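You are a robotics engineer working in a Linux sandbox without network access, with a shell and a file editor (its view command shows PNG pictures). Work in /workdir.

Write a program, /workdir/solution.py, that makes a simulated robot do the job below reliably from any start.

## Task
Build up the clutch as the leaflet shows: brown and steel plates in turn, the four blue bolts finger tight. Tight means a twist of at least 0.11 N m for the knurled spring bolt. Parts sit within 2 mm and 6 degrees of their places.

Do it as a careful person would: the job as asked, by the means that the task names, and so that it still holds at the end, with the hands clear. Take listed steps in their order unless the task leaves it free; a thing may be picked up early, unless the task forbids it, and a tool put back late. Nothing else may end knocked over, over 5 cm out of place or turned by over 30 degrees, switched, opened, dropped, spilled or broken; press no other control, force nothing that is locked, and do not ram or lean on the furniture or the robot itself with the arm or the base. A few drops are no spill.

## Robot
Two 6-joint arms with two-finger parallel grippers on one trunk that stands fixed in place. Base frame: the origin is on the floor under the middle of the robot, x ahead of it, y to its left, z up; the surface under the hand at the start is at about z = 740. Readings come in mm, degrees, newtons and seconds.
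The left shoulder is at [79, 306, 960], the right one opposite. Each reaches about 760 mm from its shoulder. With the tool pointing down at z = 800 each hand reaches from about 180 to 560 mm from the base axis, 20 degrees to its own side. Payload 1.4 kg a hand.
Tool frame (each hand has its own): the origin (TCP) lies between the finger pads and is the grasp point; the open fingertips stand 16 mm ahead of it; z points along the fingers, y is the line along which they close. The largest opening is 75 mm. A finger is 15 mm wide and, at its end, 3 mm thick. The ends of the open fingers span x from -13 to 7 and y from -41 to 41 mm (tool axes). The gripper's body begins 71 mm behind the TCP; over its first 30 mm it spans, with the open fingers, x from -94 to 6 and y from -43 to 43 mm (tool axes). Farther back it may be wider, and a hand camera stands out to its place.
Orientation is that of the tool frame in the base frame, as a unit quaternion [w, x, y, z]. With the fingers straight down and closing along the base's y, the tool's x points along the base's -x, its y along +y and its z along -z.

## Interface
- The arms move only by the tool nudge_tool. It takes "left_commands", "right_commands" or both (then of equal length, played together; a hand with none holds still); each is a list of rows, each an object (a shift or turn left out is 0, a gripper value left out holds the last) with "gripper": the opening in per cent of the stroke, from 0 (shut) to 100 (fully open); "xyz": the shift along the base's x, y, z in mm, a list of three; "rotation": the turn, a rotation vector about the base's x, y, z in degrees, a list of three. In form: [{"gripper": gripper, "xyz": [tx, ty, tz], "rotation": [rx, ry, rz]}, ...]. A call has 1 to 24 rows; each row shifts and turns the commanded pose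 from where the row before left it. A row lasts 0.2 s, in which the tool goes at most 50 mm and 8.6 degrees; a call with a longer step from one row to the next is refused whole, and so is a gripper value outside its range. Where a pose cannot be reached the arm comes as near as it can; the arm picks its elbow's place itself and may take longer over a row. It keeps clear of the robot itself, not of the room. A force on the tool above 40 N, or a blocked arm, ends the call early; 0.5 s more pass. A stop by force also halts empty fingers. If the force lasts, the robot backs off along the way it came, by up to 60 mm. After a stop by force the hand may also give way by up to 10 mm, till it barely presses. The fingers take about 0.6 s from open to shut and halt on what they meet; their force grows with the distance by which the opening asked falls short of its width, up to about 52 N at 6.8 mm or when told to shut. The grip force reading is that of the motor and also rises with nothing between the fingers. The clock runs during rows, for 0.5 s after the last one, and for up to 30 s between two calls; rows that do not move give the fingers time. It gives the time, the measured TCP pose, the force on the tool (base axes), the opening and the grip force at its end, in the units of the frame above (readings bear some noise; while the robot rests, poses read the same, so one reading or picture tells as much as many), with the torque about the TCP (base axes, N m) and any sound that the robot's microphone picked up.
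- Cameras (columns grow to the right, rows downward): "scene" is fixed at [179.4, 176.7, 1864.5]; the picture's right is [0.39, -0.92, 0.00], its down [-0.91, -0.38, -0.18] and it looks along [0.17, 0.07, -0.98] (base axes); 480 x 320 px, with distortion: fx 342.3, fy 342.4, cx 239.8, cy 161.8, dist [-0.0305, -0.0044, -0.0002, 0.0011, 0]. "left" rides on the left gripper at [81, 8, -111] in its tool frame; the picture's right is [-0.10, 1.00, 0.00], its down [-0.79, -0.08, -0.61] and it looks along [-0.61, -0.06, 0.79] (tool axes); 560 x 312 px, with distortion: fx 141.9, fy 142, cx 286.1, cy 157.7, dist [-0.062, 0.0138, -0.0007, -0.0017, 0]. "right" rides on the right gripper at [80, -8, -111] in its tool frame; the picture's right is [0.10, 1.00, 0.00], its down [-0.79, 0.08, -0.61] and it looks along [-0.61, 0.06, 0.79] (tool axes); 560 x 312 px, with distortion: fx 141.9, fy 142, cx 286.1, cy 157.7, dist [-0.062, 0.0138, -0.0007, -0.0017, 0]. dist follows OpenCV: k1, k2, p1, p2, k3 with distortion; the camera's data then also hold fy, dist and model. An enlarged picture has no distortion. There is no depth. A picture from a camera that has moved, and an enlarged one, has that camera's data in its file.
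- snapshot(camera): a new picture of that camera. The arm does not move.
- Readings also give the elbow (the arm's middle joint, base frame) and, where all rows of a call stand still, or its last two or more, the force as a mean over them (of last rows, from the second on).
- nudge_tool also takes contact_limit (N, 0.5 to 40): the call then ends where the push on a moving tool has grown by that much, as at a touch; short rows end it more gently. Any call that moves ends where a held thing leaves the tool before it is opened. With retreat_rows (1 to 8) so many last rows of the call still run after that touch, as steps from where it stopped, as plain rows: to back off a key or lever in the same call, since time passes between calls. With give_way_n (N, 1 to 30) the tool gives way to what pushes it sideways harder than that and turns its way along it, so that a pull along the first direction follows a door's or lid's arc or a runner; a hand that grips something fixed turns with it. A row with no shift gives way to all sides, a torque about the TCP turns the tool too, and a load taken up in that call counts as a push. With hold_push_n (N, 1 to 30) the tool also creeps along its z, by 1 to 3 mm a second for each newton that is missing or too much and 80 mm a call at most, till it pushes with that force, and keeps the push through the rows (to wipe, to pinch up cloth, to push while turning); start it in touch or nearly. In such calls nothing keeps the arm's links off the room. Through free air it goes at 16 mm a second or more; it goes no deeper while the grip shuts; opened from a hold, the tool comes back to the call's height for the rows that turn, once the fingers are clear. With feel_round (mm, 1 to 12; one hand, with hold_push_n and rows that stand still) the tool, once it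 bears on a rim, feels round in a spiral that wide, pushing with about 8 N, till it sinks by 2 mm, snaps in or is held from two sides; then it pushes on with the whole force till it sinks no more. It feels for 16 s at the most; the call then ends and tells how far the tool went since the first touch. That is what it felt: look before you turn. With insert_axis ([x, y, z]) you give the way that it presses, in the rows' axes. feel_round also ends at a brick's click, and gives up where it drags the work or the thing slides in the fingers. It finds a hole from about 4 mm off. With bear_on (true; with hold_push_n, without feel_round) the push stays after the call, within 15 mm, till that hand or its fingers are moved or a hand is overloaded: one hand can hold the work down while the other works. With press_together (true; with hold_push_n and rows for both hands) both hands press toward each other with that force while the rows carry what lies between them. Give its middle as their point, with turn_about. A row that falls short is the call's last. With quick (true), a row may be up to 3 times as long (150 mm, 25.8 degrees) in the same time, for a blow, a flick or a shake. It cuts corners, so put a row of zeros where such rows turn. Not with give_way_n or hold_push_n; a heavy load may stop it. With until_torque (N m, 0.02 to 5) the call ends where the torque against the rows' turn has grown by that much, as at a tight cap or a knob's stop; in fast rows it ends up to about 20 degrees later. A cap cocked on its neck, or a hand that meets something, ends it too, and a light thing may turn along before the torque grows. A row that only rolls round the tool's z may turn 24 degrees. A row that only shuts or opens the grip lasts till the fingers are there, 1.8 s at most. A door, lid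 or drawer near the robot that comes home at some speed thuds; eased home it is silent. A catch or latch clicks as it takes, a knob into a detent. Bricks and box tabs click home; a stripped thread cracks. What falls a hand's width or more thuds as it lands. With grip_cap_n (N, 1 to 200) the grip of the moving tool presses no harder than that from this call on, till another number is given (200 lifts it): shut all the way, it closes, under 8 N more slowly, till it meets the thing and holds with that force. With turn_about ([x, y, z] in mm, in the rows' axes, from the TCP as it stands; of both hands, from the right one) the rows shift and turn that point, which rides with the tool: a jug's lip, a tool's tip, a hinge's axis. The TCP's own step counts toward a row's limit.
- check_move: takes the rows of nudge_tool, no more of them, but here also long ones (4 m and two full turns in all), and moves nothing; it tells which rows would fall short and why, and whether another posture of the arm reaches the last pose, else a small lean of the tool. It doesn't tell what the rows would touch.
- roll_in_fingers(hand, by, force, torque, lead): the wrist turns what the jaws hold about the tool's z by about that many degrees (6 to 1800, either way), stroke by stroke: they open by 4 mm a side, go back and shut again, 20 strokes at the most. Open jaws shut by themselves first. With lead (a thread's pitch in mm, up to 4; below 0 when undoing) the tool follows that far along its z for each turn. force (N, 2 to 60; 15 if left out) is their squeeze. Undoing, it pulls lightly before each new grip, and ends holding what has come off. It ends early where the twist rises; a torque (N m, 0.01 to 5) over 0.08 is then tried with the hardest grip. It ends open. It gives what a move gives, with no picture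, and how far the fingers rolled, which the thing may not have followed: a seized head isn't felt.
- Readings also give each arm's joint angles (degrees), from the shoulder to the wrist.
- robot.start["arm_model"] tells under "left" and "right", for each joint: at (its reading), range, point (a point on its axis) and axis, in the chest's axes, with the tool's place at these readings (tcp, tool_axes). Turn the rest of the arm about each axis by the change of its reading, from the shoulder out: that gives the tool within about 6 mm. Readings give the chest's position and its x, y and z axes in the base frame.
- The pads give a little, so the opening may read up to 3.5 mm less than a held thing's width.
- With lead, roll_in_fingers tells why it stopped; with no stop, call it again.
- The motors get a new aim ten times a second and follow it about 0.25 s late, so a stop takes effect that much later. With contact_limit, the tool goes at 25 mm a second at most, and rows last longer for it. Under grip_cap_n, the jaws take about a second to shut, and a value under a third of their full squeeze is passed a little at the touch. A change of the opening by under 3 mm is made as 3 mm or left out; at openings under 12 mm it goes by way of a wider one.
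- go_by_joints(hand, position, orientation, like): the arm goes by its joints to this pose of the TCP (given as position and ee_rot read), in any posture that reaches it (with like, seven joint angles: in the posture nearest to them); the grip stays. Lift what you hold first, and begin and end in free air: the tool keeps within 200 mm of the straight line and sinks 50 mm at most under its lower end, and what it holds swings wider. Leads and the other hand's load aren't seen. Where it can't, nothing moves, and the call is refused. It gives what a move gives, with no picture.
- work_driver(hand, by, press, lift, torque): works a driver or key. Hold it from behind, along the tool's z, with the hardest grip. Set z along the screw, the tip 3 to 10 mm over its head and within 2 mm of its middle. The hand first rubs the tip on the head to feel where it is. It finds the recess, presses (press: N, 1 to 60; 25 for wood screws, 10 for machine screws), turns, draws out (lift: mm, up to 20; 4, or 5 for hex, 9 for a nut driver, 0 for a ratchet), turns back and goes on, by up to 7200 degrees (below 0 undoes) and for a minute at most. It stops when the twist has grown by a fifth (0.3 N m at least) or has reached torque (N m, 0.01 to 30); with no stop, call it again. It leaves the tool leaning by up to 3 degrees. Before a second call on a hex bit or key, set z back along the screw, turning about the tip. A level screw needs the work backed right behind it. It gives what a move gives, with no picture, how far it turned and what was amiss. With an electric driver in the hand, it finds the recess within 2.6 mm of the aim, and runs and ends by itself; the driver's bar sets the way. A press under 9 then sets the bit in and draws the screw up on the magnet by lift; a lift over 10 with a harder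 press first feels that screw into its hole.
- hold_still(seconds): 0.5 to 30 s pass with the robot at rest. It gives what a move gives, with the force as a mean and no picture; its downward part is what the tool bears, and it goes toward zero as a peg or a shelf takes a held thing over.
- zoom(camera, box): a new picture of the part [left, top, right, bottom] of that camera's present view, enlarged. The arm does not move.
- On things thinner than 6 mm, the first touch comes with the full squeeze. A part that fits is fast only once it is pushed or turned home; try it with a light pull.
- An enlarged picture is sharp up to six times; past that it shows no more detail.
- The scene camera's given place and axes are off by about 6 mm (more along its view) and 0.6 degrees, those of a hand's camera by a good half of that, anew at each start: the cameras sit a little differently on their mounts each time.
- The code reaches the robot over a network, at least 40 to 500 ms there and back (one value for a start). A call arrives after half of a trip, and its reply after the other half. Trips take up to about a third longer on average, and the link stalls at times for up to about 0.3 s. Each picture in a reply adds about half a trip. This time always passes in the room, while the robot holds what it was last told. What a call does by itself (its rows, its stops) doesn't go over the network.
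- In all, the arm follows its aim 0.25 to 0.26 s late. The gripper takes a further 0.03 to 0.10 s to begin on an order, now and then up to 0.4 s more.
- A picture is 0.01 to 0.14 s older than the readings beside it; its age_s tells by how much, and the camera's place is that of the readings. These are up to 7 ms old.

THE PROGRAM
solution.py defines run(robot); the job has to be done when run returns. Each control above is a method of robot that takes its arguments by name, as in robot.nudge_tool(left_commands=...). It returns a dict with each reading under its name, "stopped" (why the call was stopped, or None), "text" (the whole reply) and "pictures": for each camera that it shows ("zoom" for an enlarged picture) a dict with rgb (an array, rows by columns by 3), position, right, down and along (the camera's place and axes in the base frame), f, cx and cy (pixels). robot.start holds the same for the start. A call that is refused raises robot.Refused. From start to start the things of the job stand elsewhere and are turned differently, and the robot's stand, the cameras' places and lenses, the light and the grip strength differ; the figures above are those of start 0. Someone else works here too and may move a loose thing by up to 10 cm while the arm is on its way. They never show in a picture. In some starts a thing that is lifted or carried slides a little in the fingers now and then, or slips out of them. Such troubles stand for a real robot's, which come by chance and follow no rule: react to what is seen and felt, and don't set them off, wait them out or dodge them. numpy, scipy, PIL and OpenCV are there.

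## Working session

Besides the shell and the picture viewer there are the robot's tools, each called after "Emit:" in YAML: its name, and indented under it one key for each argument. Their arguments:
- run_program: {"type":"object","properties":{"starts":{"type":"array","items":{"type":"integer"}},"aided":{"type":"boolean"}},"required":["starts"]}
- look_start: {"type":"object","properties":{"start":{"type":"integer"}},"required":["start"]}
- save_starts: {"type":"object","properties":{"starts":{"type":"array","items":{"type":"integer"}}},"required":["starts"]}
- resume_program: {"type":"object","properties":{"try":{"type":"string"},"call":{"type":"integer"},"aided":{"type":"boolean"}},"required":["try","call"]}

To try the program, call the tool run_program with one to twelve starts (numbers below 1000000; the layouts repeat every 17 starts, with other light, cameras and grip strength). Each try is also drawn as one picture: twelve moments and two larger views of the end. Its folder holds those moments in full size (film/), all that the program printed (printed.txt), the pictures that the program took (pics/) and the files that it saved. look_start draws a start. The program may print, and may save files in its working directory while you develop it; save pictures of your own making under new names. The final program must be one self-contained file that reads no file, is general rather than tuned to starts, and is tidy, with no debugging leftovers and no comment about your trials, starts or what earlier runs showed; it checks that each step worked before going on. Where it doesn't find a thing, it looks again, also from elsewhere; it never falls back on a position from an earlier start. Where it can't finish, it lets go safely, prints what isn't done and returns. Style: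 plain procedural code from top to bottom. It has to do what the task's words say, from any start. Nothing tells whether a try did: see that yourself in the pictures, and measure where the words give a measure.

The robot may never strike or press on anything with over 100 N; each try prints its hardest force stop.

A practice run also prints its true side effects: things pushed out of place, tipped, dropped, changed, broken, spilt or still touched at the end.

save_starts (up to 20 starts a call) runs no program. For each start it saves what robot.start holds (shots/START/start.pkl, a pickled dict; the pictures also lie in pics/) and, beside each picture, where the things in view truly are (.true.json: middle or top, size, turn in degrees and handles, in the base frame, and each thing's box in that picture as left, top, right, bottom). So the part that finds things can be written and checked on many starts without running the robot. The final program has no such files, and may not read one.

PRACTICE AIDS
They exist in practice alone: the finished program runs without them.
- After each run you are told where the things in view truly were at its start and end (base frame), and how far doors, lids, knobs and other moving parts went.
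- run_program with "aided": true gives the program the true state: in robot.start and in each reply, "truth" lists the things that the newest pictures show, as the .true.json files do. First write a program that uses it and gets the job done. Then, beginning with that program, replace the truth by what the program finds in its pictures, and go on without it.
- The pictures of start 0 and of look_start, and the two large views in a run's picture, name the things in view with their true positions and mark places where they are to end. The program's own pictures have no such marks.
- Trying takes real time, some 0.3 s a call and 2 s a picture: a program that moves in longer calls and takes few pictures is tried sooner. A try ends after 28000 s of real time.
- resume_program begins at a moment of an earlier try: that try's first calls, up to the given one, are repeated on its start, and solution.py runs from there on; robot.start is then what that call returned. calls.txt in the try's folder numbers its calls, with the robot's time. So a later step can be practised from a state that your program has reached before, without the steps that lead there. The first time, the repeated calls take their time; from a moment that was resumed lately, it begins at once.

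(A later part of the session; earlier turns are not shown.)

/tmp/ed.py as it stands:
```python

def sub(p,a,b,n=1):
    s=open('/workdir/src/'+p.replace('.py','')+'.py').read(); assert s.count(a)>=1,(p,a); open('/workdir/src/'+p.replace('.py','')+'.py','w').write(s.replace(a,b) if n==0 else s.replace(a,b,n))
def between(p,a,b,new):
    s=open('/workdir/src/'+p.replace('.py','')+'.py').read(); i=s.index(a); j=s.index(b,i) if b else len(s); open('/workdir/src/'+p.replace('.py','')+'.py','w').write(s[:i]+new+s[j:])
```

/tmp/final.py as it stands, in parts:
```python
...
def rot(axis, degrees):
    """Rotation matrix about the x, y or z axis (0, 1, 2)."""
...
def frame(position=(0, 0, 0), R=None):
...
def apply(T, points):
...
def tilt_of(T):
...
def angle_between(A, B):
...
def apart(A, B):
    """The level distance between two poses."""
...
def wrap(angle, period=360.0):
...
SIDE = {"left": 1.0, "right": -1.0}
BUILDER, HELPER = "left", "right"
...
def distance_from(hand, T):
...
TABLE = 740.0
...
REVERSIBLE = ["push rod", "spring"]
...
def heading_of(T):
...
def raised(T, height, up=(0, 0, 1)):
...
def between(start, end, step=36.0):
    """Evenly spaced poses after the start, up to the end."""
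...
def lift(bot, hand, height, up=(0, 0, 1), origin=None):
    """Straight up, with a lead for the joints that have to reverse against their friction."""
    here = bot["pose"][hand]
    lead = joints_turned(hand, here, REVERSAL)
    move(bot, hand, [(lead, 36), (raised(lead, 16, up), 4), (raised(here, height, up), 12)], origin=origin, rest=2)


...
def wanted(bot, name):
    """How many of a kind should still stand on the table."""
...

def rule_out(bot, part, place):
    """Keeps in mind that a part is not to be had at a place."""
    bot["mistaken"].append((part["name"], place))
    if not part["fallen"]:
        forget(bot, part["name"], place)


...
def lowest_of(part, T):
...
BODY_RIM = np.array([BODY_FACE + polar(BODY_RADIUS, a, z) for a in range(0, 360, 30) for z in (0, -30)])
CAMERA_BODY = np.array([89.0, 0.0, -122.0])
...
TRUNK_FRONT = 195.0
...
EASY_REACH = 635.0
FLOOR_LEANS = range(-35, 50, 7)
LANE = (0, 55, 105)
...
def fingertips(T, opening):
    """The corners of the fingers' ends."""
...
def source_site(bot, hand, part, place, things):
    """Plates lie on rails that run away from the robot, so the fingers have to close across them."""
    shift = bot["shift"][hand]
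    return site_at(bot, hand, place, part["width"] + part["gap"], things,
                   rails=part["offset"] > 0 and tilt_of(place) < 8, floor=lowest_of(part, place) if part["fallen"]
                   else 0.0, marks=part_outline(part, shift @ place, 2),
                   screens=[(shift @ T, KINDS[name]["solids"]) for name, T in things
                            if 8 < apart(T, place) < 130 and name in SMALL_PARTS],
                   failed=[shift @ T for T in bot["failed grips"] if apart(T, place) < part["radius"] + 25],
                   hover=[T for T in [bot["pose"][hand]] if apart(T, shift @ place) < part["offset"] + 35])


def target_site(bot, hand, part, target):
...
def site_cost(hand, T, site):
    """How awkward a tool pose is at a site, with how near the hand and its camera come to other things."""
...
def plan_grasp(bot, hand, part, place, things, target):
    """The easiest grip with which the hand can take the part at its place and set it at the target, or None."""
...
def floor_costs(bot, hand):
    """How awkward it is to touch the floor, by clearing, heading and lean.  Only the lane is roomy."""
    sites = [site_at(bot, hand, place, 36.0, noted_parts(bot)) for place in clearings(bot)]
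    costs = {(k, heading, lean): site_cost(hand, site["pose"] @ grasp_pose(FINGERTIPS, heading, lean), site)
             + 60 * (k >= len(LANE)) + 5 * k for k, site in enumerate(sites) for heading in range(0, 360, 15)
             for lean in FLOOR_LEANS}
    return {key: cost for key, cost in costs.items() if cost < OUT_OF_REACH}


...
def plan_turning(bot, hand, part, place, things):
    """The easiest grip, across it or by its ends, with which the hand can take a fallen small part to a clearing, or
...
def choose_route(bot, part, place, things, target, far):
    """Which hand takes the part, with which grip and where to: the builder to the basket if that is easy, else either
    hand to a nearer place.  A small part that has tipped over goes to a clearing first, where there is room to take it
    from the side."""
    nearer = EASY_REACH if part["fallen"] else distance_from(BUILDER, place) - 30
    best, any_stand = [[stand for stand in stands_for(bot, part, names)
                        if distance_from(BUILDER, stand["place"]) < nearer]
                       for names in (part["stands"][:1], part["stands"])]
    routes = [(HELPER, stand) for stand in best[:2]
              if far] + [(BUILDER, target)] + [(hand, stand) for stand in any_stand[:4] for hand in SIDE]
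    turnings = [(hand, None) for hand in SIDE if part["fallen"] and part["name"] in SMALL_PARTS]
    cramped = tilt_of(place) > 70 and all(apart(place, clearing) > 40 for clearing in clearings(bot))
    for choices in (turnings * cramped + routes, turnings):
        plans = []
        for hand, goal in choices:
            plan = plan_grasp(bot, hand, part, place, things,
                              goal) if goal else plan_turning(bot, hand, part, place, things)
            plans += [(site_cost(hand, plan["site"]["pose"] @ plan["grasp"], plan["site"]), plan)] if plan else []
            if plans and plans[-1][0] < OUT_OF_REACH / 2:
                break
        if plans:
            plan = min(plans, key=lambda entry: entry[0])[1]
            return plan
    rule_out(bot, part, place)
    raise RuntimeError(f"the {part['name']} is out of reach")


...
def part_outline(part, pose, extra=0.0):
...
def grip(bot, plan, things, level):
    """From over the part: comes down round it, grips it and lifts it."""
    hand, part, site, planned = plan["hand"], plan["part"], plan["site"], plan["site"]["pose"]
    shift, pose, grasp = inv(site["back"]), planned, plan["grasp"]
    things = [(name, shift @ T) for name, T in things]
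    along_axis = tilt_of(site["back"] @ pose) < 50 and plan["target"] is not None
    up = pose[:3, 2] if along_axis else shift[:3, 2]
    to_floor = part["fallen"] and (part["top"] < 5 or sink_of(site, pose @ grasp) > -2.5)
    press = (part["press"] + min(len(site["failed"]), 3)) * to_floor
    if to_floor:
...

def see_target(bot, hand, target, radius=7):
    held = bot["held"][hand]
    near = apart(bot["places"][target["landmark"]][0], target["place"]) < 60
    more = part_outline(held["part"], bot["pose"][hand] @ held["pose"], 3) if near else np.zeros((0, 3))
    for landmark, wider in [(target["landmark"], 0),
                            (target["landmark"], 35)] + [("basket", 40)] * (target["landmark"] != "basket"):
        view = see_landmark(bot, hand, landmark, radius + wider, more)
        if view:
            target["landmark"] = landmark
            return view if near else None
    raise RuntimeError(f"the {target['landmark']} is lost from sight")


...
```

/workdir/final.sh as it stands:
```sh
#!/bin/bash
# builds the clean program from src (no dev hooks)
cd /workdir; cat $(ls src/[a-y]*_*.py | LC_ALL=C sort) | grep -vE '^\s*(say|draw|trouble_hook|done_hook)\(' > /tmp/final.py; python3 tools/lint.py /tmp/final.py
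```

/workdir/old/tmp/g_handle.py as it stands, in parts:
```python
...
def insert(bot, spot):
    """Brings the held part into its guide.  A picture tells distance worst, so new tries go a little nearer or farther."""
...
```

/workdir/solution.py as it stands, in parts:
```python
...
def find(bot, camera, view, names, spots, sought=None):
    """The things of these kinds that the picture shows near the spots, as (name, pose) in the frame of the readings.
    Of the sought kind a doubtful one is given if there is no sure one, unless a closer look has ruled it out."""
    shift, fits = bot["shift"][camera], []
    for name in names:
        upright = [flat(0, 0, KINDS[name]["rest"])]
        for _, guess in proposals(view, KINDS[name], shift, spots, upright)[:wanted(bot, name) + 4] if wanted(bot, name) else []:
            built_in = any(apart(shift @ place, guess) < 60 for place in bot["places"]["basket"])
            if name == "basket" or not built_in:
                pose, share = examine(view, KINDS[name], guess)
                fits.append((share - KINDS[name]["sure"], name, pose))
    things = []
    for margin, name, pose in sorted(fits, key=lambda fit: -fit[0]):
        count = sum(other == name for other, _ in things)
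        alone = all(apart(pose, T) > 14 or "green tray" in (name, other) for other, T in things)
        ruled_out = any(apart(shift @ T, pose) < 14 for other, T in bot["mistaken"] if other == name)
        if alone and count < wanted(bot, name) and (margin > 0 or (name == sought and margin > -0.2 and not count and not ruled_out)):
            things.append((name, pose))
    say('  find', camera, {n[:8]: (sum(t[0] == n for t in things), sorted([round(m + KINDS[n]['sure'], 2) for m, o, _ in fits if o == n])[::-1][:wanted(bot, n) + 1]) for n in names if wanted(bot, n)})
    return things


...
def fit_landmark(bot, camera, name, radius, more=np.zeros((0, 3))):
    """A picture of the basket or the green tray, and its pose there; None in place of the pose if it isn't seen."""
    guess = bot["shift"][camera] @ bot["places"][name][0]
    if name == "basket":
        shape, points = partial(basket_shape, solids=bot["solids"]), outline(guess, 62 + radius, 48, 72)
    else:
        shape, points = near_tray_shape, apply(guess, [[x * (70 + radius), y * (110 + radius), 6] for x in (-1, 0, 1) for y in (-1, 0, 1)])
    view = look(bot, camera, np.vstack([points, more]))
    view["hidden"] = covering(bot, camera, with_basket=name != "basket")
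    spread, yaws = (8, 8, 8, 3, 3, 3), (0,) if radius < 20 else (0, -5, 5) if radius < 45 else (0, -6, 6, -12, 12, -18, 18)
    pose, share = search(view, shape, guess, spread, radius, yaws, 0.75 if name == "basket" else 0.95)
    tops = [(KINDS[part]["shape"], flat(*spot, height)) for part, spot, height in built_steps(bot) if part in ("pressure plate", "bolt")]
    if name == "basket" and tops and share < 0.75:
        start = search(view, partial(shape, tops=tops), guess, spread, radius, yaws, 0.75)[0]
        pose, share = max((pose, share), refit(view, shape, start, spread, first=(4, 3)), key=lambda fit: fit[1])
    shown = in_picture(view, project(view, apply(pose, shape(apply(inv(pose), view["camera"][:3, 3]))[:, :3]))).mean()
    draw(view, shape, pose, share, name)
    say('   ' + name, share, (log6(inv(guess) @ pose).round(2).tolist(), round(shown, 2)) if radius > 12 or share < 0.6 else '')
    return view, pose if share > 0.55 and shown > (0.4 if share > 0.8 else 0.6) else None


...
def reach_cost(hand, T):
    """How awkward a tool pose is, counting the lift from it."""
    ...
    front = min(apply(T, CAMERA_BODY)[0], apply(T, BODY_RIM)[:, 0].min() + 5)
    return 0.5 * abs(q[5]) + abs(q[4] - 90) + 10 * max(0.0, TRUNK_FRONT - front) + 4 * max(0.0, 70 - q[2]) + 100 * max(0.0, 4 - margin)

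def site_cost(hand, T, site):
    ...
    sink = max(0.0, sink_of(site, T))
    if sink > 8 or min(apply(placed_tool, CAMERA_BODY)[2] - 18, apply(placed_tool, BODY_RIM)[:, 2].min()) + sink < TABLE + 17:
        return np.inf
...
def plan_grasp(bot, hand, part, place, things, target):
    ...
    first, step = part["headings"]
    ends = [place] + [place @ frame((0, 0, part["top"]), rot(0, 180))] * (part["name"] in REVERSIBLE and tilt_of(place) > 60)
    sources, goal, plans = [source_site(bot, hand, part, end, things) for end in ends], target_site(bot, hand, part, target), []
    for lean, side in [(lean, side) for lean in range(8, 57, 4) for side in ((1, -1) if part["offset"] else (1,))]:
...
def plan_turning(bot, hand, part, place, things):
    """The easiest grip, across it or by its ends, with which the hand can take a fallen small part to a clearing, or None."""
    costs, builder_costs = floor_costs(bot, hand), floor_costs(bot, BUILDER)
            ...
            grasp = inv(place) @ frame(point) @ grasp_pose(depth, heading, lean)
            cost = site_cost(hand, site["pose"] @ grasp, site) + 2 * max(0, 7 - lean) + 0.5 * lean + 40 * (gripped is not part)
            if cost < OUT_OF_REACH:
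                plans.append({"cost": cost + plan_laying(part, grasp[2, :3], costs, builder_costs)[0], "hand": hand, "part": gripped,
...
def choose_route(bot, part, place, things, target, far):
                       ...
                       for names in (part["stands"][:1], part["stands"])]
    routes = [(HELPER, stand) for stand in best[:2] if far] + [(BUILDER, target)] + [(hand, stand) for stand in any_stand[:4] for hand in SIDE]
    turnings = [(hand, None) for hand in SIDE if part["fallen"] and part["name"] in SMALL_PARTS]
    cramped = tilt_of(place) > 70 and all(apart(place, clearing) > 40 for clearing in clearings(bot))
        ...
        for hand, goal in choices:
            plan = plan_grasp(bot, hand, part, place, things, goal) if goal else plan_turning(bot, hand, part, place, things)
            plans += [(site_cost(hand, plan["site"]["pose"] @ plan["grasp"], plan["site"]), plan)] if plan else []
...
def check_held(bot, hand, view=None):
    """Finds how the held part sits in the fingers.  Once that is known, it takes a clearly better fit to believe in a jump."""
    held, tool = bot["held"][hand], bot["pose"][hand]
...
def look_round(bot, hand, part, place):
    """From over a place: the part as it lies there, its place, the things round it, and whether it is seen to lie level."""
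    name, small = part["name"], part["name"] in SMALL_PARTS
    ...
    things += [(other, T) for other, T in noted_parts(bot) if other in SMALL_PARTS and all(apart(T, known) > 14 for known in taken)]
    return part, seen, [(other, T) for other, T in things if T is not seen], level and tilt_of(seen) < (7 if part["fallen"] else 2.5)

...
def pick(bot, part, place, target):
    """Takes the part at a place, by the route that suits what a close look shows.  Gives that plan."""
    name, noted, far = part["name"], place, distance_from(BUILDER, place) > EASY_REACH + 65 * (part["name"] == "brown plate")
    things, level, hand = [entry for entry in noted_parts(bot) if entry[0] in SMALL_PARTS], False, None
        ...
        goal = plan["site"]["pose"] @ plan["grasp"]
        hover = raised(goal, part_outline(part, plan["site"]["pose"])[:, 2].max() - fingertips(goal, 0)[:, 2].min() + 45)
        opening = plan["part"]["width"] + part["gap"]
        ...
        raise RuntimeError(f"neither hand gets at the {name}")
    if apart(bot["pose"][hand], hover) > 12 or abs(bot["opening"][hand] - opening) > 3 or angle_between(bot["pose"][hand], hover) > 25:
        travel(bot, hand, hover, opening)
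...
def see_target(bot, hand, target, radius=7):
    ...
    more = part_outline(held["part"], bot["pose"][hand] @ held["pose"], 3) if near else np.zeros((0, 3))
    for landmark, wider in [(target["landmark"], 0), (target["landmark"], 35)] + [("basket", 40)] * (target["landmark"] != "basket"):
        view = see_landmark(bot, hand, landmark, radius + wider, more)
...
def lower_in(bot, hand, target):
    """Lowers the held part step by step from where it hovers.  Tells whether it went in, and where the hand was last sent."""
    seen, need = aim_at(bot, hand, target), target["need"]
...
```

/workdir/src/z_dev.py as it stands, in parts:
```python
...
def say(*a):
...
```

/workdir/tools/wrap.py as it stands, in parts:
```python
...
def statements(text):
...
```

```bash
cd /workdir && python3 - <<'E'
import re
exec(open('/tmp/ed.py').read())
def rsub(p,a,b):
    """replace, ignoring how whitespace is laid out"""
    f='/workdir/src/'+p+'.py'; s=open(f).read(); pat=r'\s+'.join(map(re.escape,a.split())); m=re.findall(pat,s); assert len(m)==1,(p,a,len(m)); open(f,'w').write(re.sub(pat,lambda _:b,s))
rsub('g_find','if alone and count < wanted(bot, name) and (margin > 0 or (name == sought and margin > -0.2 and not count and not ruled_out)):',
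 '''worth_a_look = name == sought and margin > -0.2 and not count and not ruled_out
        if alone and count < wanted(bot, name) and (margin > 0 or worth_a_look):''')
rsub('g_find','shape, points = near_tray_shape, apply(guess, [[x * (70 + radius), y * (110 + radius), 6] for x in (-1, 0, 1) for y in (-1, 0, 1)])',
 '''shape = near_tray_shape
        points = apply(guess, [[x * (70 + radius), y * (110 + radius), 6] for x in (-1, 0, 1) for y in (-1, 0, 1)])''')
H='h_handle'
rsub(H,'''rails=part["offset"] > 0 and tilt_of(place) < 8, floor=lowest_of(part, place) if part["fallen"] else 0.0, marks=part_outline(part, shift @ place, 2),''',
 '''rails=part["offset"] > 0 and tilt_of(place) < 8,
                   floor=lowest_of(part, place) if part["fallen"] else 0.0,
                   marks=part_outline(part, shift @ place, 2),''')
rsub(H,'return 0.5 * abs(q[5]) + abs(q[4] - 90) + 10 * max(0.0, TRUNK_FRONT - front) + 4 * max(0.0, 70 - q[2]) + 100 * max(0.0, 4 - margin)',
 '''return (0.5 * abs(q[5]) + abs(q[4] - 90) + 10 * max(0.0, TRUNK_FRONT - front) + 4 * max(0.0, 70 - q[2])
            + 100 * max(0.0, 4 - margin))''')
rsub(H,'if sink > 8 or min(apply(placed_tool, CAMERA_BODY)[2] - 18, apply(placed_tool, BODY_RIM)[:, 2].min()) + sink < TABLE + 17:',
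 '''underside = min(apply(placed_tool, CAMERA_BODY)[2] - 18, apply(placed_tool, BODY_RIM)[:, 2].min())
    if sink > 8 or underside + sink < TABLE + 17:''')
rsub(H,'''ends = [place] + [place @ frame((0, 0, part["top"]), rot(0, 180))] * (part["name"] in REVERSIBLE and tilt_of(place) > 60)
 sources, goal, plans = [source_site(bot, hand, part, end, things) for end in ends], target_site(bot, hand, part, target), []''',
 '''either_end = part["name"] in REVERSIBLE and tilt_of(place) > 60
    ends = [place, place @ frame((0, 0, part["top"]), rot(0, 180))] if either_end else [place]
    sources = [source_site(bot, hand, part, end, things) for end in ends]
    goal, plans = target_site(bot, hand, part, target), []''')
rsub(H,'''+ 60 * (k >= len(LANE)) + 5 * k for k, site in enumerate(sites) for heading in range(0, 360, 15) for lean in FLOOR_LEANS}''',
 '''+ 60 * (k >= len(LANE)) + 5 * k
             for k, site in enumerate(sites) for heading in range(0, 360, 15) for lean in FLOOR_LEANS}''')
rsub(H,'"""The easiest grip, across it or by its ends, with which the hand can take a fallen small part to a clearing, or None."""',
 '"""The easiest grip, across it or by its ends, to take a fallen small part to a clearing, or None."""')
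rsub(H,'''cost = site_cost(hand, site["pose"] @ grasp, site) + 2 * max(0, 7 - lean) + 0.5 * lean + 40 * (gripped is not part)''',
 '''cost = site_cost(hand, site["pose"] @ grasp, site)
            cost += 2 * max(0, 7 - lean) + 0.5 * lean + 40 * (gripped is not part)''')
rsub(H,'''routes = [(HELPER, stand) for stand in best[:2] if far] + [(BUILDER, target)] + [(hand, stand) for stand in any_stand[:4] for hand in SIDE]''',
 '''routes = [(HELPER, stand) for stand in best[:2] if far] + [(BUILDER, target)]
    routes += [(hand, stand) for stand in any_stand[:4] for hand in SIDE]''')
rsub(H,'''plan = plan_grasp(bot, hand, part, place, things, goal) if goal else plan_turning(bot, hand, part, place, things)''',
 '''plan = (plan_grasp(bot, hand, part, place, things, goal) if goal
                    else plan_turning(bot, hand, part, place, things))''')
between(H,'            plan = min(plans, key=lambda entry: entry[0])[1]\n','    rule_out(bot, part, place)\n    raise RuntimeError(f"the {part[\'name\']} is out of reach")',
 '''            say('plan', *[(plan['hand'], part['name'], plan['target'] and plan['target']['place'][:3, 3].round().tolist(), 'w', plan['part']['width'], 'head', round(heading_of(plan['site']['pose'] @ plan['grasp'])), 'lean', round(180 - tilt_of(plan['site']['pose'] @ plan['grasp'])), round(180 - tilt_of(plan['grasp'])), 'cost', round(strain), round(plan['cost'])) for strain, plan in [min(plans, key=lambda entry: entry[0])]][0])
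            return min(plans, key=lambda entry: entry[0])[1]
''')
rsub(H,'"""Finds how the held part sits in the fingers. Once that is known, it takes a clearly better fit to believe in a jump."""',
 '"""Finds how the held part sits in the fingers.  Once that is known, a jump needs a clearly better fit."""')
rsub(H,'"""From over a place: the part as it lies there, its place, the things round it, and whether it is seen to lie level."""',
 '"""From over a place: the part as it lies there, its place, the things round it, and whether it lies level."""')
rsub(H,'''return part, seen, [(other, T) for other, T in things if T is not seen], level and tilt_of(seen) < (7 if part["fallen"] else 2.5)''',
 '''level = level and tilt_of(seen) < (7 if part["fallen"] else 2.5)
    return part, seen, [(other, T) for other, T in things if T is not seen], level''')
rsub(H,'"""From over the part: comes down round it, grips it and lifts it."""','"""From over the part: comes down round it and grips it.  Gives the way up."""')
rsub(H,'''name, noted, far = part["name"], place, distance_from(BUILDER, place) > EASY_REACH + 65 * (part["name"] == "brown plate")''',
 '''name, noted = part["name"], place
    far = distance_from(BUILDER, place) > EASY_REACH + 65 * (name == "brown plate")''')
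rsub(H,'''hover = raised(goal, part_outline(part, plan["site"]["pose"])[:, 2].max() - fingertips(goal, 0)[:, 2].min() + 45)''',
 '''top = part_outline(part, plan["site"]["pose"])[:, 2].max()
        hover = raised(goal, top - fingertips(goal, 0)[:, 2].min() + 45)''')
rsub(H,'''if apart(bot["pose"][hand], hover) > 12 or abs(bot["opening"][hand] - opening) > 3 or angle_between(bot["pose"][hand], hover) > 25:''',
 '''here = bot["pose"][hand]
    if apart(here, hover) > 12 or angle_between(here, hover) > 25 or abs(bot["opening"][hand] - opening) > 3:''')
rsub(H,'''for landmark, wider in [(target["landmark"], 0), (target["landmark"], 35)] + [("basket", 40)] * (target["landmark"] != "basket"):''',
 '''first = target["landmark"]
    for landmark, wider in [(first, 0), (first, 35)] + [("basket", 40)] * (first != "basket"):''')
rsub(H,'def see_target(bot, hand, target, radius=7):','def see_target(bot, hand, target, radius=7):\n    """Looks at the target\'s landmark.  Gives the picture if the held part is in it, too."""')
rsub(H,'"""Lowers the held part step by step from where it hovers. Tells whether it went in, and where the hand was last sent."""',
 '"""Lowers the held part step by step.  Tells whether it went in, and where the hand was last sent."""')
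E
./final.sh; sed -n '1905,2400p' /tmp/final.py
```

```text
unused globals []
unused local brown_shape {'eye'}
unused local rough_brown_shape {'eye'}
unused local steel_shape {'eye'}
longest line 120 lines 2353
    for offset in (-0.2, -0.9, 0.8, 1.6, -1.7, 0.0, 2.5, -2.7, 3.8, -4.0):
        def sight():
            check_held(bot, hand, see_target(bot, hand, target))
            return aim_at(bot, hand, target, offset)

        seen = steer(bot, hand, sight, 3.5, 12.0, target["tolerance"], (-2.5, 2.5), 1.5)
        again = way_again(bot, hand, seen, 3.5, 12.0)
        entered, sent = lower_in(bot, hand, target)
        if entered:
            return sent
        move(bot, hand, again, origin=sent)
    raise RuntimeError(f"the {bot['held'][hand]['part']['name']} doesn't go in")


def set_part(bot, hand, target):
    """Sets the held part at the target, lets go and lifts the hand off it."""
    part = bot["held"][hand]["part"]
    sent = bring(bot, hand, target)
    up = bot["shift"][hand][:3, 2]
    if target["extra"]:
        lower = raised(sent, -target["extra"], up)
        move(bot, hand, [(lower, 2.5)], origin=sent)
        sent = lower
    lose_hold(bot, hand)
    send(bot, hand, [grip_row(part["width"] + 3), STILL])
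    lift(bot, hand, 55, up, sent)


def touch_down(bot, hand):
    """Lowers the hand till the held part or the fingers rest on something, and lets go."""
    width, sent = bot["held"][hand]["part"]["width"], bot["pose"][hand]
    unloaded = bot["reply"][hand + "_wrist_force"][2]
    for _ in range(26):
        lower = raised(sent, -2.5)
        move(bot, hand, [(lower, 1.3)], origin=sent)
        sent = lower
        if (bot["pose"][hand] - sent)[2, 3] > 4.5 or bot["reply"][hand + "_wrist_force"][2] > max(unloaded, 1.0) + 6:
            break
    lose_hold(bot, hand)
    send(bot, hand, [grip_row(width + 8), STILL])
    lift(bot, hand, 60, origin=sent)


def set_down(bot, hand, stand):
    """Sets the held part on a stand.  The pressure plate hides much of the landmark, so the hand feels for the rails
    under it."""
    name = bot["held"][hand]["part"]["name"]
    if name == "pressure plate":
        come_over(bot, hand, stand, 25)
        see_target(bot, hand, stand)
        move(bot, hand, way_down(hand, raised(aim_at(bot, hand, stand)["goal"], 12), 13))
        touch_down(bot, hand)
    else:
        set_part(bot, hand, stand)
    note(bot, name, stand["place"])
    bot["loose"] = None


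def lay_down(bot, hand):
    """Lays the held part down in a clearing."""
    held = bot["held"][hand]
    cost, k, heading, lean = plan_laying(held["part"], held["pose"][:3, 2], floor_costs(bot, hand),
                                         floor_costs(bot, BUILDER))
    if cost == np.inf:
        raise RuntimeError(f"there is no room to lay the {held['part']['name']} down")
    place = clearings(bot)[k] @ grasp_pose(FINGERTIPS, heading, lean)
    lowest = min(lowest_of(held["part"], place @ held["pose"]), TABLE + 4)
    travel(bot, hand, bot["shift"][hand] @ raised(place, TABLE + 64 - lowest))
    see_landmark(bot, hand, landmark_for(bot, place), 45)
    move(bot, hand, way_down(hand, bot["shift"][hand] @ raised(place, TABLE + 30 - lowest), 20))
    touch_down(bot, hand)


def put_back(bot, hand):
    """Takes the held part back to where it was gripped."""
    origin = bot["held"][hand]["origin"]
    travel(bot, hand, raised(origin, 45))
    move(bot, hand, way_down(hand, raised(origin, 16), 20))
    touch_down(bot, hand)


def put_away(bot, hand):
    """Sets what the hand holds down where it can be taken again, each time in another way."""
    held, part = bot["held"][hand], bot["held"][hand]["part"]
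    stands = [stand for stand in stands_for(bot, part, part["stands"])
              if min(setting_costs(bot, hand, stand).values()) < OUT_OF_REACH]
    ways = [partial(set_down, stand=stand) for stand in stands[:2]] + [lay_down, put_back]
    held["ways tried"] += 1
    park(bot, OTHER[hand])
    ways[(held["ways tried"] - 1) % len(ways)](bot, hand)


# ---------------------------------------------------------------- checking that a part sits

def tipped(direction, angle):
    """A turn that raises the side toward `direction`."""
    return exp6(np.r_[0, 0, 0, polar(angle, direction - 90)])


def see_seat(bot, name, spot, height):
    """A picture of the basket from the builder's hand, and the part's seat in it."""
    part, basket = KINDS[name], locate(bot, "basket")
    view = see_basket(bot, 12, outline(bot["shift"][BUILDER] @ basket, 40, height, height + part["top"] + 12))
    return view, bot["shift"][BUILDER] @ basket @ flat(*spot, height)


def on_seat(off):
    """Whether a pose, given in its seat's frame, is level and at the seat's height."""
    return abs(off[2, 3]) < 1.7 and tilt_of(off) < 2.5


def sits(view, name, seat, doubt):
    """Whether the picture shows the part level on its seat, with this much less of its outline than a sure find."""
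    part = KINDS[name]
    fits = [refit(view, part["bare"], seat @ flat(0, 0, 0, yaw), (0.7, 0.7, 1, 1, 1, 2), first=(5, 4))
            for yaw in ((0,) if part["period"] else part["yaws"])]
    pose, share = max(fits, key=lambda fit: fit[1])
    off = inv(seat) @ pose
    return share > part["sure"] - doubt and on_seat(off) and right_metal(view, part, pose)


def hang_of(view, name, seat):
    """The pose, in its seat's frame, of a part that hangs on its guide; None if the picture shows no such part."""
    part = KINDS[name]
    room = max(8.0, part["mouth"] + 2 - (seat[2, 3] - TABLE))
    steepest = 12 if part["radius"] > 30 else 36 if part["top"] < 5 else 9
    guesses = [seat @ flat(0, 0, rise) @ tipped(direction, angle) for rise in np.linspace(2, room, int(room / 5) + 2)
               for angle in np.linspace(0, steepest, 4) for direction in range(0, 360 if angle else 1, 45)]
    found = [pair for T in guesses for pair in shifted_poses(view, visible(view, part["bare"], T), T, 12, 1)]
    fits = [refit(view, part["bare"], T, (2, 2, 4, 5, 5, 3), first=(9, 6, 5))
            for _, T in sorted(found, key=lambda pair: -pair[0])[:12]]
    pose, share = max(fits, key=lambda fit: fit[1], default=(seat, 0.0))
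    return inv(seat) @ pose if share > part["sure"] - 0.15 and right_metal(view, part, pose) else None


def press_home(bot, name, spot, height, hang):
    """Presses with the shut fingertips on the high side of a part that hangs."""
    part, hand = KINDS[name], BUILDER
    seat = locate(bot, "basket") @ flat(*spot, height)
    high = bearing_of(-hang[:3, 2])
    tips = {"tip": 0.0, "touch": 0.05, "offset": 0.0}
    _, inner, outer, _, top = max(part["solids"], key=lambda solid: solid[2])
    radius = 0.0 if outer < 5 else max(outer - 7, (inner + outer) / 2 + 0.5, 0.8 * outer)
    options = []
    for aside in range(-180, 180, 15):
        point = apply(hang, hang[:3, :3].T @ polar(radius, high + aside) + [0, 0, top])
        site = site_at(bot, hand, seat @ flat(*point[:2], max(top, point[2] - 8)), 0.0)
        lower = radius * np.sin(np.radians(tilt_of(hang))) * (1 - np.cos(np.radians(aside)))
        for lean in range(8, 53, 8) if lower < 0.3 * radius * np.sin(np.radians(tilt_of(hang))) + 0.5 else ():
            options += [(cost + lean + 40 * lower, lean, turn, tuple(point))
                        for turn, cost in turn_costs(hand, site, grasp_pose(tips, 0, lean), 15).items()]
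    cost, lean, turn, point = min(options)
    if cost > OUT_OF_REACH:
        raise RuntimeError(f"the {name} hangs out of reach")
    touch = seat @ frame(point) @ grasp_pose(tips, turn, lean)
    over = max(12.0, POST_TOP + 4 - height - point[2])
    travel(bot, hand, raised(bot["shift"][hand] @ touch, over + 15), 0)

    def sight():
        see_seat(bot, name, spot, height)
        return {"goal": bot["shift"][hand] @ touch, "up": bot["shift"][hand][:3, 2],
                "point": [FINGER_FRONT, 0, FINGER_END]}

    seen = steer(bot, hand, sight, 4.0, over, 1.4, (-2.5, 2.5))
    sent, depth = bot["pose"][hand], -miss_of(bot, hand, seen)[1]
    while depth < min(point[2] - top + 5, 20) and (bot["pose"][hand] - sent)[2, 3] < 7:
        lower = raised(sent, -4, seen["up"])
        move(bot, hand, [(lower, 2)], origin=sent)
        sent, depth = lower, depth + 4
    lift(bot, hand, 60, seen["up"], sent)


def settle(bot, name, spot, height):
    """Sees to it that the part that was let go sits.  Tells whether it does."""
    for attempt in range(5):
        view, seat = see_seat(bot, name, spot, height)
        if sits(view, name, seat, 0.12 + 0.02 * attempt):
            return True
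        hang = hang_of(view, name, seat)
        if hang is None or on_seat(hang):
            watch_from(bot, BUILDER, seat[:2, 3] + [(0, 0), (0, 90), (0, -90)][attempt % 3], 60)
        elif KINDS[name]["period"] and abs(wrap(yaw_of(hang), KINDS[name]["period"])) > 4 and hang[2, 3] > 6:
            break
        else:
            press_home(bot, name, spot, height, hang)
    return False


# ---------------------------------------------------------------- turning the bolts
# A stroke is a list of tool poses round a post, for fingertips at the level of the post's foot.

BOSS_TOP = 69.0
LEAST_TWIST = 0.11
AMPLE_TWIST = 2 * LEAST_TWIST
LIGHT_GRIP, FIRM_GRIP, HARDEST_GRIP = 14, 40, 200


def bolt_height(bot, post, guesses):
    """The height of the bolt's head over the table, from a picture; None if it isn't seen in the post."""
    view = see_basket(bot, 12, outline(bot["shift"][BUILDER] @ post, 12, BOLT_TIGHT, max(guesses) + 14))
    axis = bot["shift"][BUILDER] @ post
    view["hidden"] = covering(bot, BUILDER, with_held=False)
    pose, share = max([refit(view, bolt_shape, axis @ flat(0, 0, guess), (0.25, 0.25, 3, 0.3, 0.3, 1), first=(6, 5))
                       for guess in guesses], key=lambda fit: fit[1])
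    off = (inv(axis) @ pose)[:3, 3]
    return off[2] if share > 0.5 and np.hypot(*off[:2]) < 2.5 and BOLT_TIGHT - 2 < off[2] < 81 else None


def find_head(bot, spot):
    """Like bolt_height, for a bolt at any depth, with more looks from other sides if need be."""
    post = locate(bot, "basket") @ flat(*spot, 0)
    head = bolt_height(bot, post, np.arange(BOLT_TIGHT, 80, 2))
    for aside in [(0, 0), (0, 90), (0, -90)]:
        if head is None:
            watch_from(bot, BUILDER, post[:2, 3] + aside, 60)
            head = bolt_height(bot, post, np.arange(BOLT_TIGHT, 80, 2))
    return head


def swing_room(axis, toward, lean, way, elbow):
    """How far the hand can swing one way round an axis while its elbow stays bent by this much."""
    for angle in range(0, 76, 4):
        T = axis @ flat(0, 0, 80) @ grasp_pose(FINGERTIPS, toward + way * angle, lean)
        if joint_margin(BUILDER, T) < 7 or inverse(BUILDER, T)[2] < elbow or apply(T, CAMERA_BODY)[0] < TRUNK_FRONT:
            break
    return angle - 4


def plan_stroke(bot, post, troubles):
    """The longest easy clockwise stroke round the post, and its angle.  A stretched arm sways, so it is stretched only
    as far as need be, and each trouble shortens the stroke."""
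    axis = bot["shift"][BUILDER] @ post
    toward = bearing_of(axis[:3, 3], shoulder(BUILDER)) - yaw_of(axis)
    for elbow in (62, 55, 47):
        options = [(lean, [swing_room(axis, toward, lean, way, elbow) for way in (1, -1)]) for lean in range(12, 57, 4)]
        lean, ends = max(options, key=lambda option: sum(option[1]) - 1.3 * option[0])
        if sum(ends) >= 64:
            break
    if sum(ends) < 20:
        raise RuntimeError("the bolt is out of reach")
    before, after = [max(min(end, 24), end - 8 * troubles) for end in ends]
    headings = np.linspace(toward + before, toward - after, int(np.ceil((before + after) / 34)) + 1)
    return [post @ grasp_pose(FINGERTIPS, heading, lean) for heading in headings], before + after


def stroke_sighting(bot, pose, height):
    return {"goal": bot["shift"][BUILDER] @ raised(pose, height), "up": bot["shift"][BUILDER][:3, 2],
            "point": [0, 0, FINGER_END]}


def learn_stroke(bot, stroke, height, opening):
    """Swings the empty hand over the bolt.  Gives where it has to be sent for each pose of the stroke, and where it is
    sent now."""
    def sight(pose=stroke[0]):
        see_basket(bot, 20)
        return stroke_sighting(bot, pose, height)

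    travel(bot, BUILDER, stroke_sighting(bot, stroke[0], height)["goal"], opening)
    path = [steer(bot, BUILDER, sight, 0.0, 13.0, 3.0, (-2.0, 3.0), 3.0)["goal"]]
    sent, shift_at_start = bot["pose"][BUILDER], bot["shift"][BUILDER]
    for before, pose in zip(stroke, stroke[1:]):
        goal = path[-1] @ inv(before) @ pose
        move(bot, BUILDER, [(goal, 12)], origin=sent)
        sent = goal
        shift, turn = difference(bot["pose"][BUILDER], sight(pose)["goal"])
        path.append(frame(goal[:3, 3] + shift, exp6(np.r_[0, 0, 0, turn])[:3, :3] @ goal[:3, :3]))
    bot["shift"][BUILDER] = shift_at_start
    return path, sent


def twist_on(bot, hold):
    """The torque with which the bolt bears against the hand, with the joints' friction in it.  `hold` is its axis in
    the tool frame."""
    axis, reply = bot["pose"][BUILDER] @ hold, bot["reply"]
    lever = (bot["pose"][BUILDER] - axis)[:3, 3] / 1000
    return float((np.array(reply[BUILDER + "_moment"])
                  + np.cross(lever, reply[BUILDER + "_wrist_force"])) @ axis[:3, 2])


def swing(bot, sent, poses, squeeze):
    """Grips the bolt and turns the hand through the poses.  The fingers may slide round the head.  Gives where the hand
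    is sent now."""
    rows = [grip_row(0)] + rows_through(sent, [(T, 12) for T in poses]) + [STILL] * 3
    stopped = play(bot, BUILDER, rows, grip_cap_n=squeeze)
    if stopped and "left the tool" not in stopped:
        raise RuntimeError(f"the {BUILDER} arm stopped: {stopped}")
    return bot["pose"][BUILDER] if stopped or fell_short(bot) else poses[-1]


def swing_back(bot, sent, passed, start, width):
    """Lets go of the bolt, swings back over the poses that were passed, well over the boss, and comes down at the
    start."""
    rows = rows_through(sent, [(raised(T, 16), 8) for T in [sent] + passed[::-1]] + way_down(BUILDER, start, 16))
    rows[3].update(grip_row(width + 14))
    send(bot, BUILDER, [grip_row(width + 4)] + rows + [STILL])


def tighten(bot, spot, head, troubles):
    """Turns the bolt that stands in a post, stroke by stroke, till it is down and a firm grip has twice felt it
    tight."""
    post, width = locate(bot, "basket") @ flat(*spot, 0), KINDS["bolt"]["width"]
    stroke, angle = plan_stroke(bot, post, troubles)
    hold = inv(stroke[0]) @ post
    learned, sent = learn_stroke(bot, stroke, head + 19, width + 14)
    start = raised(learned[0], -16.5)
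    move(bot, BUILDER, [(T, 12) for T in learned[-2:0:-1]] + way_down(BUILDER, start, 16), origin=sent)
    free, felt, doubts = [], [], 0

    def sight():
        nonlocal head, doubts
        seen = bolt_height(bot, post, head + np.array([0, -2, 2]))
        head, doubts = (head, doubts + 1) if seen is None else ((head + seen) / 2, doubts)
        return stroke_sighting(bot, stroke[0], max(head + 2.5, BOSS_TOP + 2))

    for count in range(int(360 * 11 / angle)):
        goal = steer(bot, BUILDER, sight, 0.0, 15.0, 3.0, (-1.8, 1.8), 4.0)["goal"]
        sent = bot["pose"][BUILDER]
        start = frame((sent + goal)[:3, 3] / 2, goal[:3, :3])
        path = [frame((goal - learned[0])[:3, 3]) @ T for T in learned[1:]]
        if head > BOLT_TIGHT + 1.5 and count < 360 * 8 / angle or not free:
            made, sent = len(path), swing(bot, sent, path, LIGHT_GRIP)
            free.append(twist_on(bot, hold))
        else:
            weak = felt[0] < AMPLE_TWIST if felt else count > 360 * 8 / angle
            friction, peak = np.clip(np.median(free), -0.05, 0.15), 0.0
            for made in range(1, len(path) + 1):
                sent = swing(bot, sent, [path[made - 1]], HARDEST_GRIP if weak else FIRM_GRIP)
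                if bot["opening"][BUILDER] > width - 4 and head < BOLT_TIGHT + 1.3:
                    peak = max(peak, twist_on(bot, hold) - friction)
                if peak > AMPLE_TWIST:
                    break
            felt += [peak] * bool(peak > 1.4 * LEAST_TWIST)
        if bot["opening"][BUILDER] > width - 4:
            head, doubts = max(BOLT_TIGHT, head - angle / 360 * made / len(path)), max(0, doubts - 1)
        else:
            doubts += 2
        if len(felt) == 2 or doubts > 5:
            break
        swing_back(bot, sent, path[:made - 1], start, width)
    send(bot, BUILDER, [grip_row(width + 4)])
    lift(bot, BUILDER, 50, bot["shift"][BUILDER][:3, 2], sent)
    if len(felt) < 2:
        raise RuntimeError("the bolt doesn't get tight")
    print(f"bolt: tight, with twists of {felt[0]:.2f} and {felt[1]:.2f} N m")


# ---------------------------------------------------------------- the job

MOST_TROUBLES = 10
MOST_ACTIONS = 30


def recover(bot):
    """After a trouble: lifts the hands clear, and makes sure of where the basket and the green tray stand."""
    for hand in SIDE:
        if bot["pose"][hand][2, 3] < CARRY_HEIGHT + 10:
            if not bot["held"][hand] and bot["opening"][hand] > 4:
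                send(bot, hand, [grip_row(bot["opening"][hand] + 6)])
            lift(bot, hand, max(20.0, CARRY_HEIGHT + 25 - bot["pose"][hand][2, 3]))
    check_landmarks(bot)


def fetch(bot, name, spot, troubles):
    """Takes the next part of this kind: into the builder's hand, or else to a place where the builder can take it."""
    plan = pick(bot, *whereabouts(bot, name, troubles), basket_target(bot, KINDS[name], spot))
    if plan["target"] is None:
        lay_down(bot, plan["hand"])
    elif not plan["target"]["guided"]:
        set_down(bot, plan["hand"], plan["target"])


def let_go_over(bot, spot):
    """Whether the part in work has left the fingers over this spot of the basket."""
    return bot["loose"] is not None and np.linalg.norm((bot["loose"]
                                                        - apply(locate(bot, "basket"), [*spot, 0]))[:2]) < 30


def finish(bot, name, spot, height, troubles):
    """Tells whether the part that was let go over its seat sits there, after pressing or turning it home."""
    if apart(bot["pose"][BUILDER], locate(bot, "basket")) > 140:
        watch_from(bot, BUILDER, locate(bot, "basket")[:2, 3], 60)
    if name == "bolt":
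        head = find_head(bot, spot)
        if head is None:
            return False
        tighten(bot, spot, head, troubles)
    return settle(bot, name, spot, height)


def build_in(bot, name, spot, height, errors):
    """Does one step of the leaflet, and tells whether it is done."""
    troubles, shaken, tries_with_grip = 0, False, 0
    bot["failed grips"] = []
    for _ in range(MOST_ACTIONS):
        try:
            if shaken:
                recover(bot)
                shaken = False
            holder = next((hand for hand in SIDE if bot["held"][hand]), None)
            tries_with_grip = tries_with_grip + 1 if holder else 0
            if holder and bot["held"][holder]["for basket"] and tries_with_grip % 4 in (1, 2):
                set_part(bot, BUILDER, basket_target(bot, KINDS[name], spot))
            elif holder:
                put_away(bot, holder)
            elif let_go_over(bot, spot) and finish(bot, name, spot, height, troubles):
                bot["loose"] = None
                return True
            else:
                fetch(bot, name, spot, troubles)
        except errors as trouble:
            print(f"{name}: {trouble}")
            troubles, shaken = troubles + 1, True
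            if troubles > MOST_TROUBLES:
                break
    return False


def withdraw(bot, errors):
    """Puts down what the hands hold and takes them clear."""
    for hand in SIDE:
        for attempt in range(6):
            try:
                if attempt or bot["steps"]:
                    recover(bot)
                if bot["held"][hand]:
                    put_away(bot, hand)
                park(bot, hand)
                break
            except errors as trouble:
                print(f"{hand} hand: {trouble}")


def build(bot, errors):
    while bot["steps"] and build_in(bot, *bot["steps"][0], errors):
        name, spot, height = bot["steps"].pop(0)
        bot["solids"] += [(spot, inner, outer, low + height, high + height)
                          for _, inner, outer, low, high in KINDS[name]["solids"]]
    withdraw(bot, errors)
    if bot["steps"]:
        print("Not built in:", ", ".join(step[0] for step in bot["steps"]))
    else:
        print("The clutch is built up and its four bolts are tight.")


def run(robot):
    bot, errors = connect(robot), (RuntimeError, ValueError, LookupError, cv2.error, robot.Refused)
    for hand in SIDE:
        calibrate_mount(bot, hand)
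    build(bot, errors)
```

```bash
cd /workdir && python3 - <<'E'
import sys; sys.argv=['x']; sys.path.insert(0,'tools'); import wrap,subprocess,re
t=open('/tmp/final.py').read(); L=t.split('\n')
old=set(open('/tmp/final0.py').read().split('\n'))
for a,b in wrap.statements(t):
    if b>a and (400<a<445 or 715<a<1420) and any(l not in old for l in L[a-1:b]): print('\n'.join(L[a-1:b]))
E
```

```text
RIM_HALF = np.vstack([line([65.6, 1, RIM_TOP], [64.11, 14.1, RIM_TOP], LIGHT),
                      line([63.85, 15.09, RIM_TOP], [61.9, 14.65, RIM_TOP], LIGHT, 0.65),
                      line([61.87, 13.6, RIM_TOP], [63.24, 1, RIM_TOP], LIGHT)])
BROWN_PLATE = np.vstack([repeated(np.vstack([arc(59.3, 3, BROWN, start=2, end=13, step=4),
                                             arc(47.56, 3, -BROWN, start=2, end=13, step=4),
                                             line([48, 0.86, 3], [57, 0.86, 3], BROWN, 4.5),
                                             line([57, -0.86, 3], [48, -0.86, 3], BROWN, 4.5)]), 24),
                         repeated(np.vstack([line([65, -5, 3], [65, 5, 3], PALE),
                                             line([60, -6, 3], [64.3, -6, 3], PALE, 0.8),
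                                             line([64.3, 6, 3], [60, 6, 3], PALE, 0.8)]), 8)])
STEEL_PLATE = np.vstack([arc(59, 2, LIGHT, step=2),
                         repeated(np.vstack([arc(45.87, 2, -LIGHT, start=6, end=24),
                                             line([43.27, 2.4, 2], [43.27, -2.4, 2], LIGHT),
                                             line([43.4, -3.13, 2], [45.2, -3.13, 2], LIGHT, 0.6),
                                             line([45.2, 3.13, 2], [43.4, 3.13, 2], LIGHT, 0.6)]), 12)])
    return np.vstack([far_arc(3.02, 65.52, -LIGHT, eye, centre, step=0.8),
                      near_arc(3.17, POST_TOP, -LIGHT, eye, centre, 40, 0.8),
                      far_arc(4.8, POST_TOP, LIGHT, eye, centre, 40, 0.8),
                      near_arc(5.03, 65.6, LIGHT, eye, centre, 90)])
    edges = np.vstack([BASKET_RIM, BASKET_HUB] + [post_top(eye, centre) for centre in POSTS]
                      + [placed(shape, T, eye) for shape, T in tops])
    bot = {"robot": robot, "lens": pictures, "pose": {"scene": camera_pose(pictures["scene"])}, "opening": {},
           "held": dict.fromkeys(SIDE), "places": {name: [] for name in KINDS},
           "shift": dict.fromkeys(pictures, np.eye(4)), "solids": list(BASKET_SOLIDS), "last shift": {}, "mistaken": [],
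           "vacated": [], "failed grips": [], "steps": list(STEPS), "loose": None, "first scene": None}
    """Legs along the straight line, kept away from the arm's own base; by the joints where one would come to its
    end."""
    """A test that tells which points are behind the camera's own fingers, what they hold, the basket or other
    things."""
    seen = np.c_[np.clip(seen[:, :2] / np.maximum(seen[:, 2:], 20), -0.65 * size / lens["f"], 0.65 * size / lens["f"]),
                 np.ones(len(seen))]
    return cv2.projectPoints(seen, np.zeros(3), np.zeros(3), matrix,
                             np.array(lens["dist"], float))[0].reshape(-1, 2), size
    return {"image": picture["rgb"], "f": float(picture["f"]),
            "centre": np.array([picture["cx"], picture["cy"]], float),
            "camera": bot["pose"][camera] @ bot["mount"][camera], "hidden": covering(bot, camera), "slopes": {}}
    tiles = [enlarged(bot, camera, field * size / 6, (field + 1) * size / 6)
             for field in fields if 0 <= field.min() <= field.max() < 6]
        cv2.warpAffine(np.ascontiguousarray(tile["image"], np.uint8),
                       np.c_[scale * np.eye(2), centre - scale * tile["centre"]], (width, height), image,
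                       cv2.INTER_LINEAR, cv2.BORDER_TRANSPARENT)
    fits = [fit_edges(view, edges, T, (5, 5, 5, 0.15, 0.15, 0.15), (10, 8, 6, 4, 3, 2, 2), tool)
            for farther in (-0.03, 0.0, 0.03)
            for _, T in shifted_poses(view, edges, tool @ frame(-farther * given[:3, 3]), 50, 1)]
TRAY_LOOKOUTS = [(BUILDER, (0, 0)), (BUILDER, (-30, 0)), (BUILDER, (60, 130)), (BUILDER, (90, -130)),
                 (HELPER, (90, -100)), (BUILDER, (200, 0))]
    spots = np.array([[x, y, 0] for x in steps
                      for y in steps if np.hypot(x, y) <= radius]) + [middle[0], middle[1], TABLE]
    """Poses near the spots where the picture looks like the kind in one of these attitudes over the table, each with
    its likeness."""
    for middle, half in cells_of(spots, apply(inv(shift), eye),
                                 *((0.065, 150) if big else (0.12, 42))) if len(spots) else []:
        patch = close_up(view, apply(shift, middle + [0, 0, height]),
                         1.4 * half + kind["radius"] + kind["top"] / 2 + 12, detail)
    patch = close_up(view, middle_of(kind, guess), kind["radius"] + kind["top"] / 2 + 14,
                     max(0.3, distance / view["f"]))
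        T, share = max([search(patch, kind["shape"], T, resting(T, 4, 0.3, 10), 4, enough=0.8, deep=False)
                        for T in starts], key=lambda fit: fit[1])
        for _, guess in proposals(view, KINDS[name], shift, spots,
                                  upright)[:wanted(bot, name) + 4] if wanted(bot, name) else []:
    spread, yaws = (8, 8, 8, 3, 3,
                    3), (0,) if radius < 20 else (0, -5, 5) if radius < 45 else (0, -6, 6, -12, 12, -18, 18)
    tops = [(KINDS[part]["shape"], flat(*spot, height)) for part, spot, height in built_steps(bot)
            if part in ("pressure plate", "bolt")]
    """A low scene camera may misplace the shallow green tray, so the builder's camera sets it right against the
    basket."""
        names = [other
                 for other in KINDS if other not in SMALL_PARTS and len(bot["places"][other]) < wanted(bot, other)]
        survey(bot, camera, names, spots if point is None else spots_round(point, 330),
               name if "width" in KINDS[name] else None)
    """Looks for the small parts on and round the green tray, from one side after another, till one of this kind is
    found."""
    """The scene camera tells whether the basket or the green tray has been moved.  It can't tell distances along its
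    view."""
    part = {**KINDS[name], "fallen": True, "loose": 1.5, "pitch": 6.0, "gap": 12.0, "press": max(-tip, 7 - radius, 0.5),
            "tip": max(0.0, tip)}
    misses = [np.linalg.norm(np.cross(middle_of(KINDS[name], T) - eye, ray)) for name, T in known
              if (name in SMALL_PARTS) == small]
    points = np.vstack([outline(pose, (inner + outer) / 2, 0.2 * low + 0.8 * high, (low + high) / 2)
                        for _, inner, outer, low, high in part["solids"]])
    return ((np.ptp(colours, axis=1) < 0.22 * colours.max(1) + 4) & (colours.max(1) > 55)
            & ~view["hidden"](points)).mean() > 0.7
    """What looks like parts of this kind that lie about near the spots, as (rating, part, place), the likeliest
    first."""
                guesses = [T for _, T in proposals(view, part, bot["shift"][camera], where,
                                                   attitudes_of(part, tilt, floor))
                           if np.linalg.norm((where - middle_of(part, back @ T))[:, :2], axis=1).min() < 18]
                for guess in [T for T in guesses
                              if not accounted_for(bot, eye, part, back @ T) and right_colour(view, part, T)][:3]:
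                    if not accounted_for(bot, eye, part,
                                         place) and right_colour(view, part, pose) and abs(tilt_of(place) - tilt) < 32:
    first, now = [np.log(sample(softened(seen["image"]), project(seen, spots[:, None] + square)) + 20)
                  for seen in (bot["first scene"], view)]
    """Looks round these points for a part that lies about: with the scene camera, then with the hands from one side
    after another.  Gives the part and its place."""
    """The next part of this kind and its place.  One that has left the fingers has to be found before any other is
    taken."""
    return seek_fallen(bot, name,
                       np.array([T[:2, 3] for T in last_seen + bot["places"]["green tray"] + [locate(bot, "basket")]]),
                       200)
```

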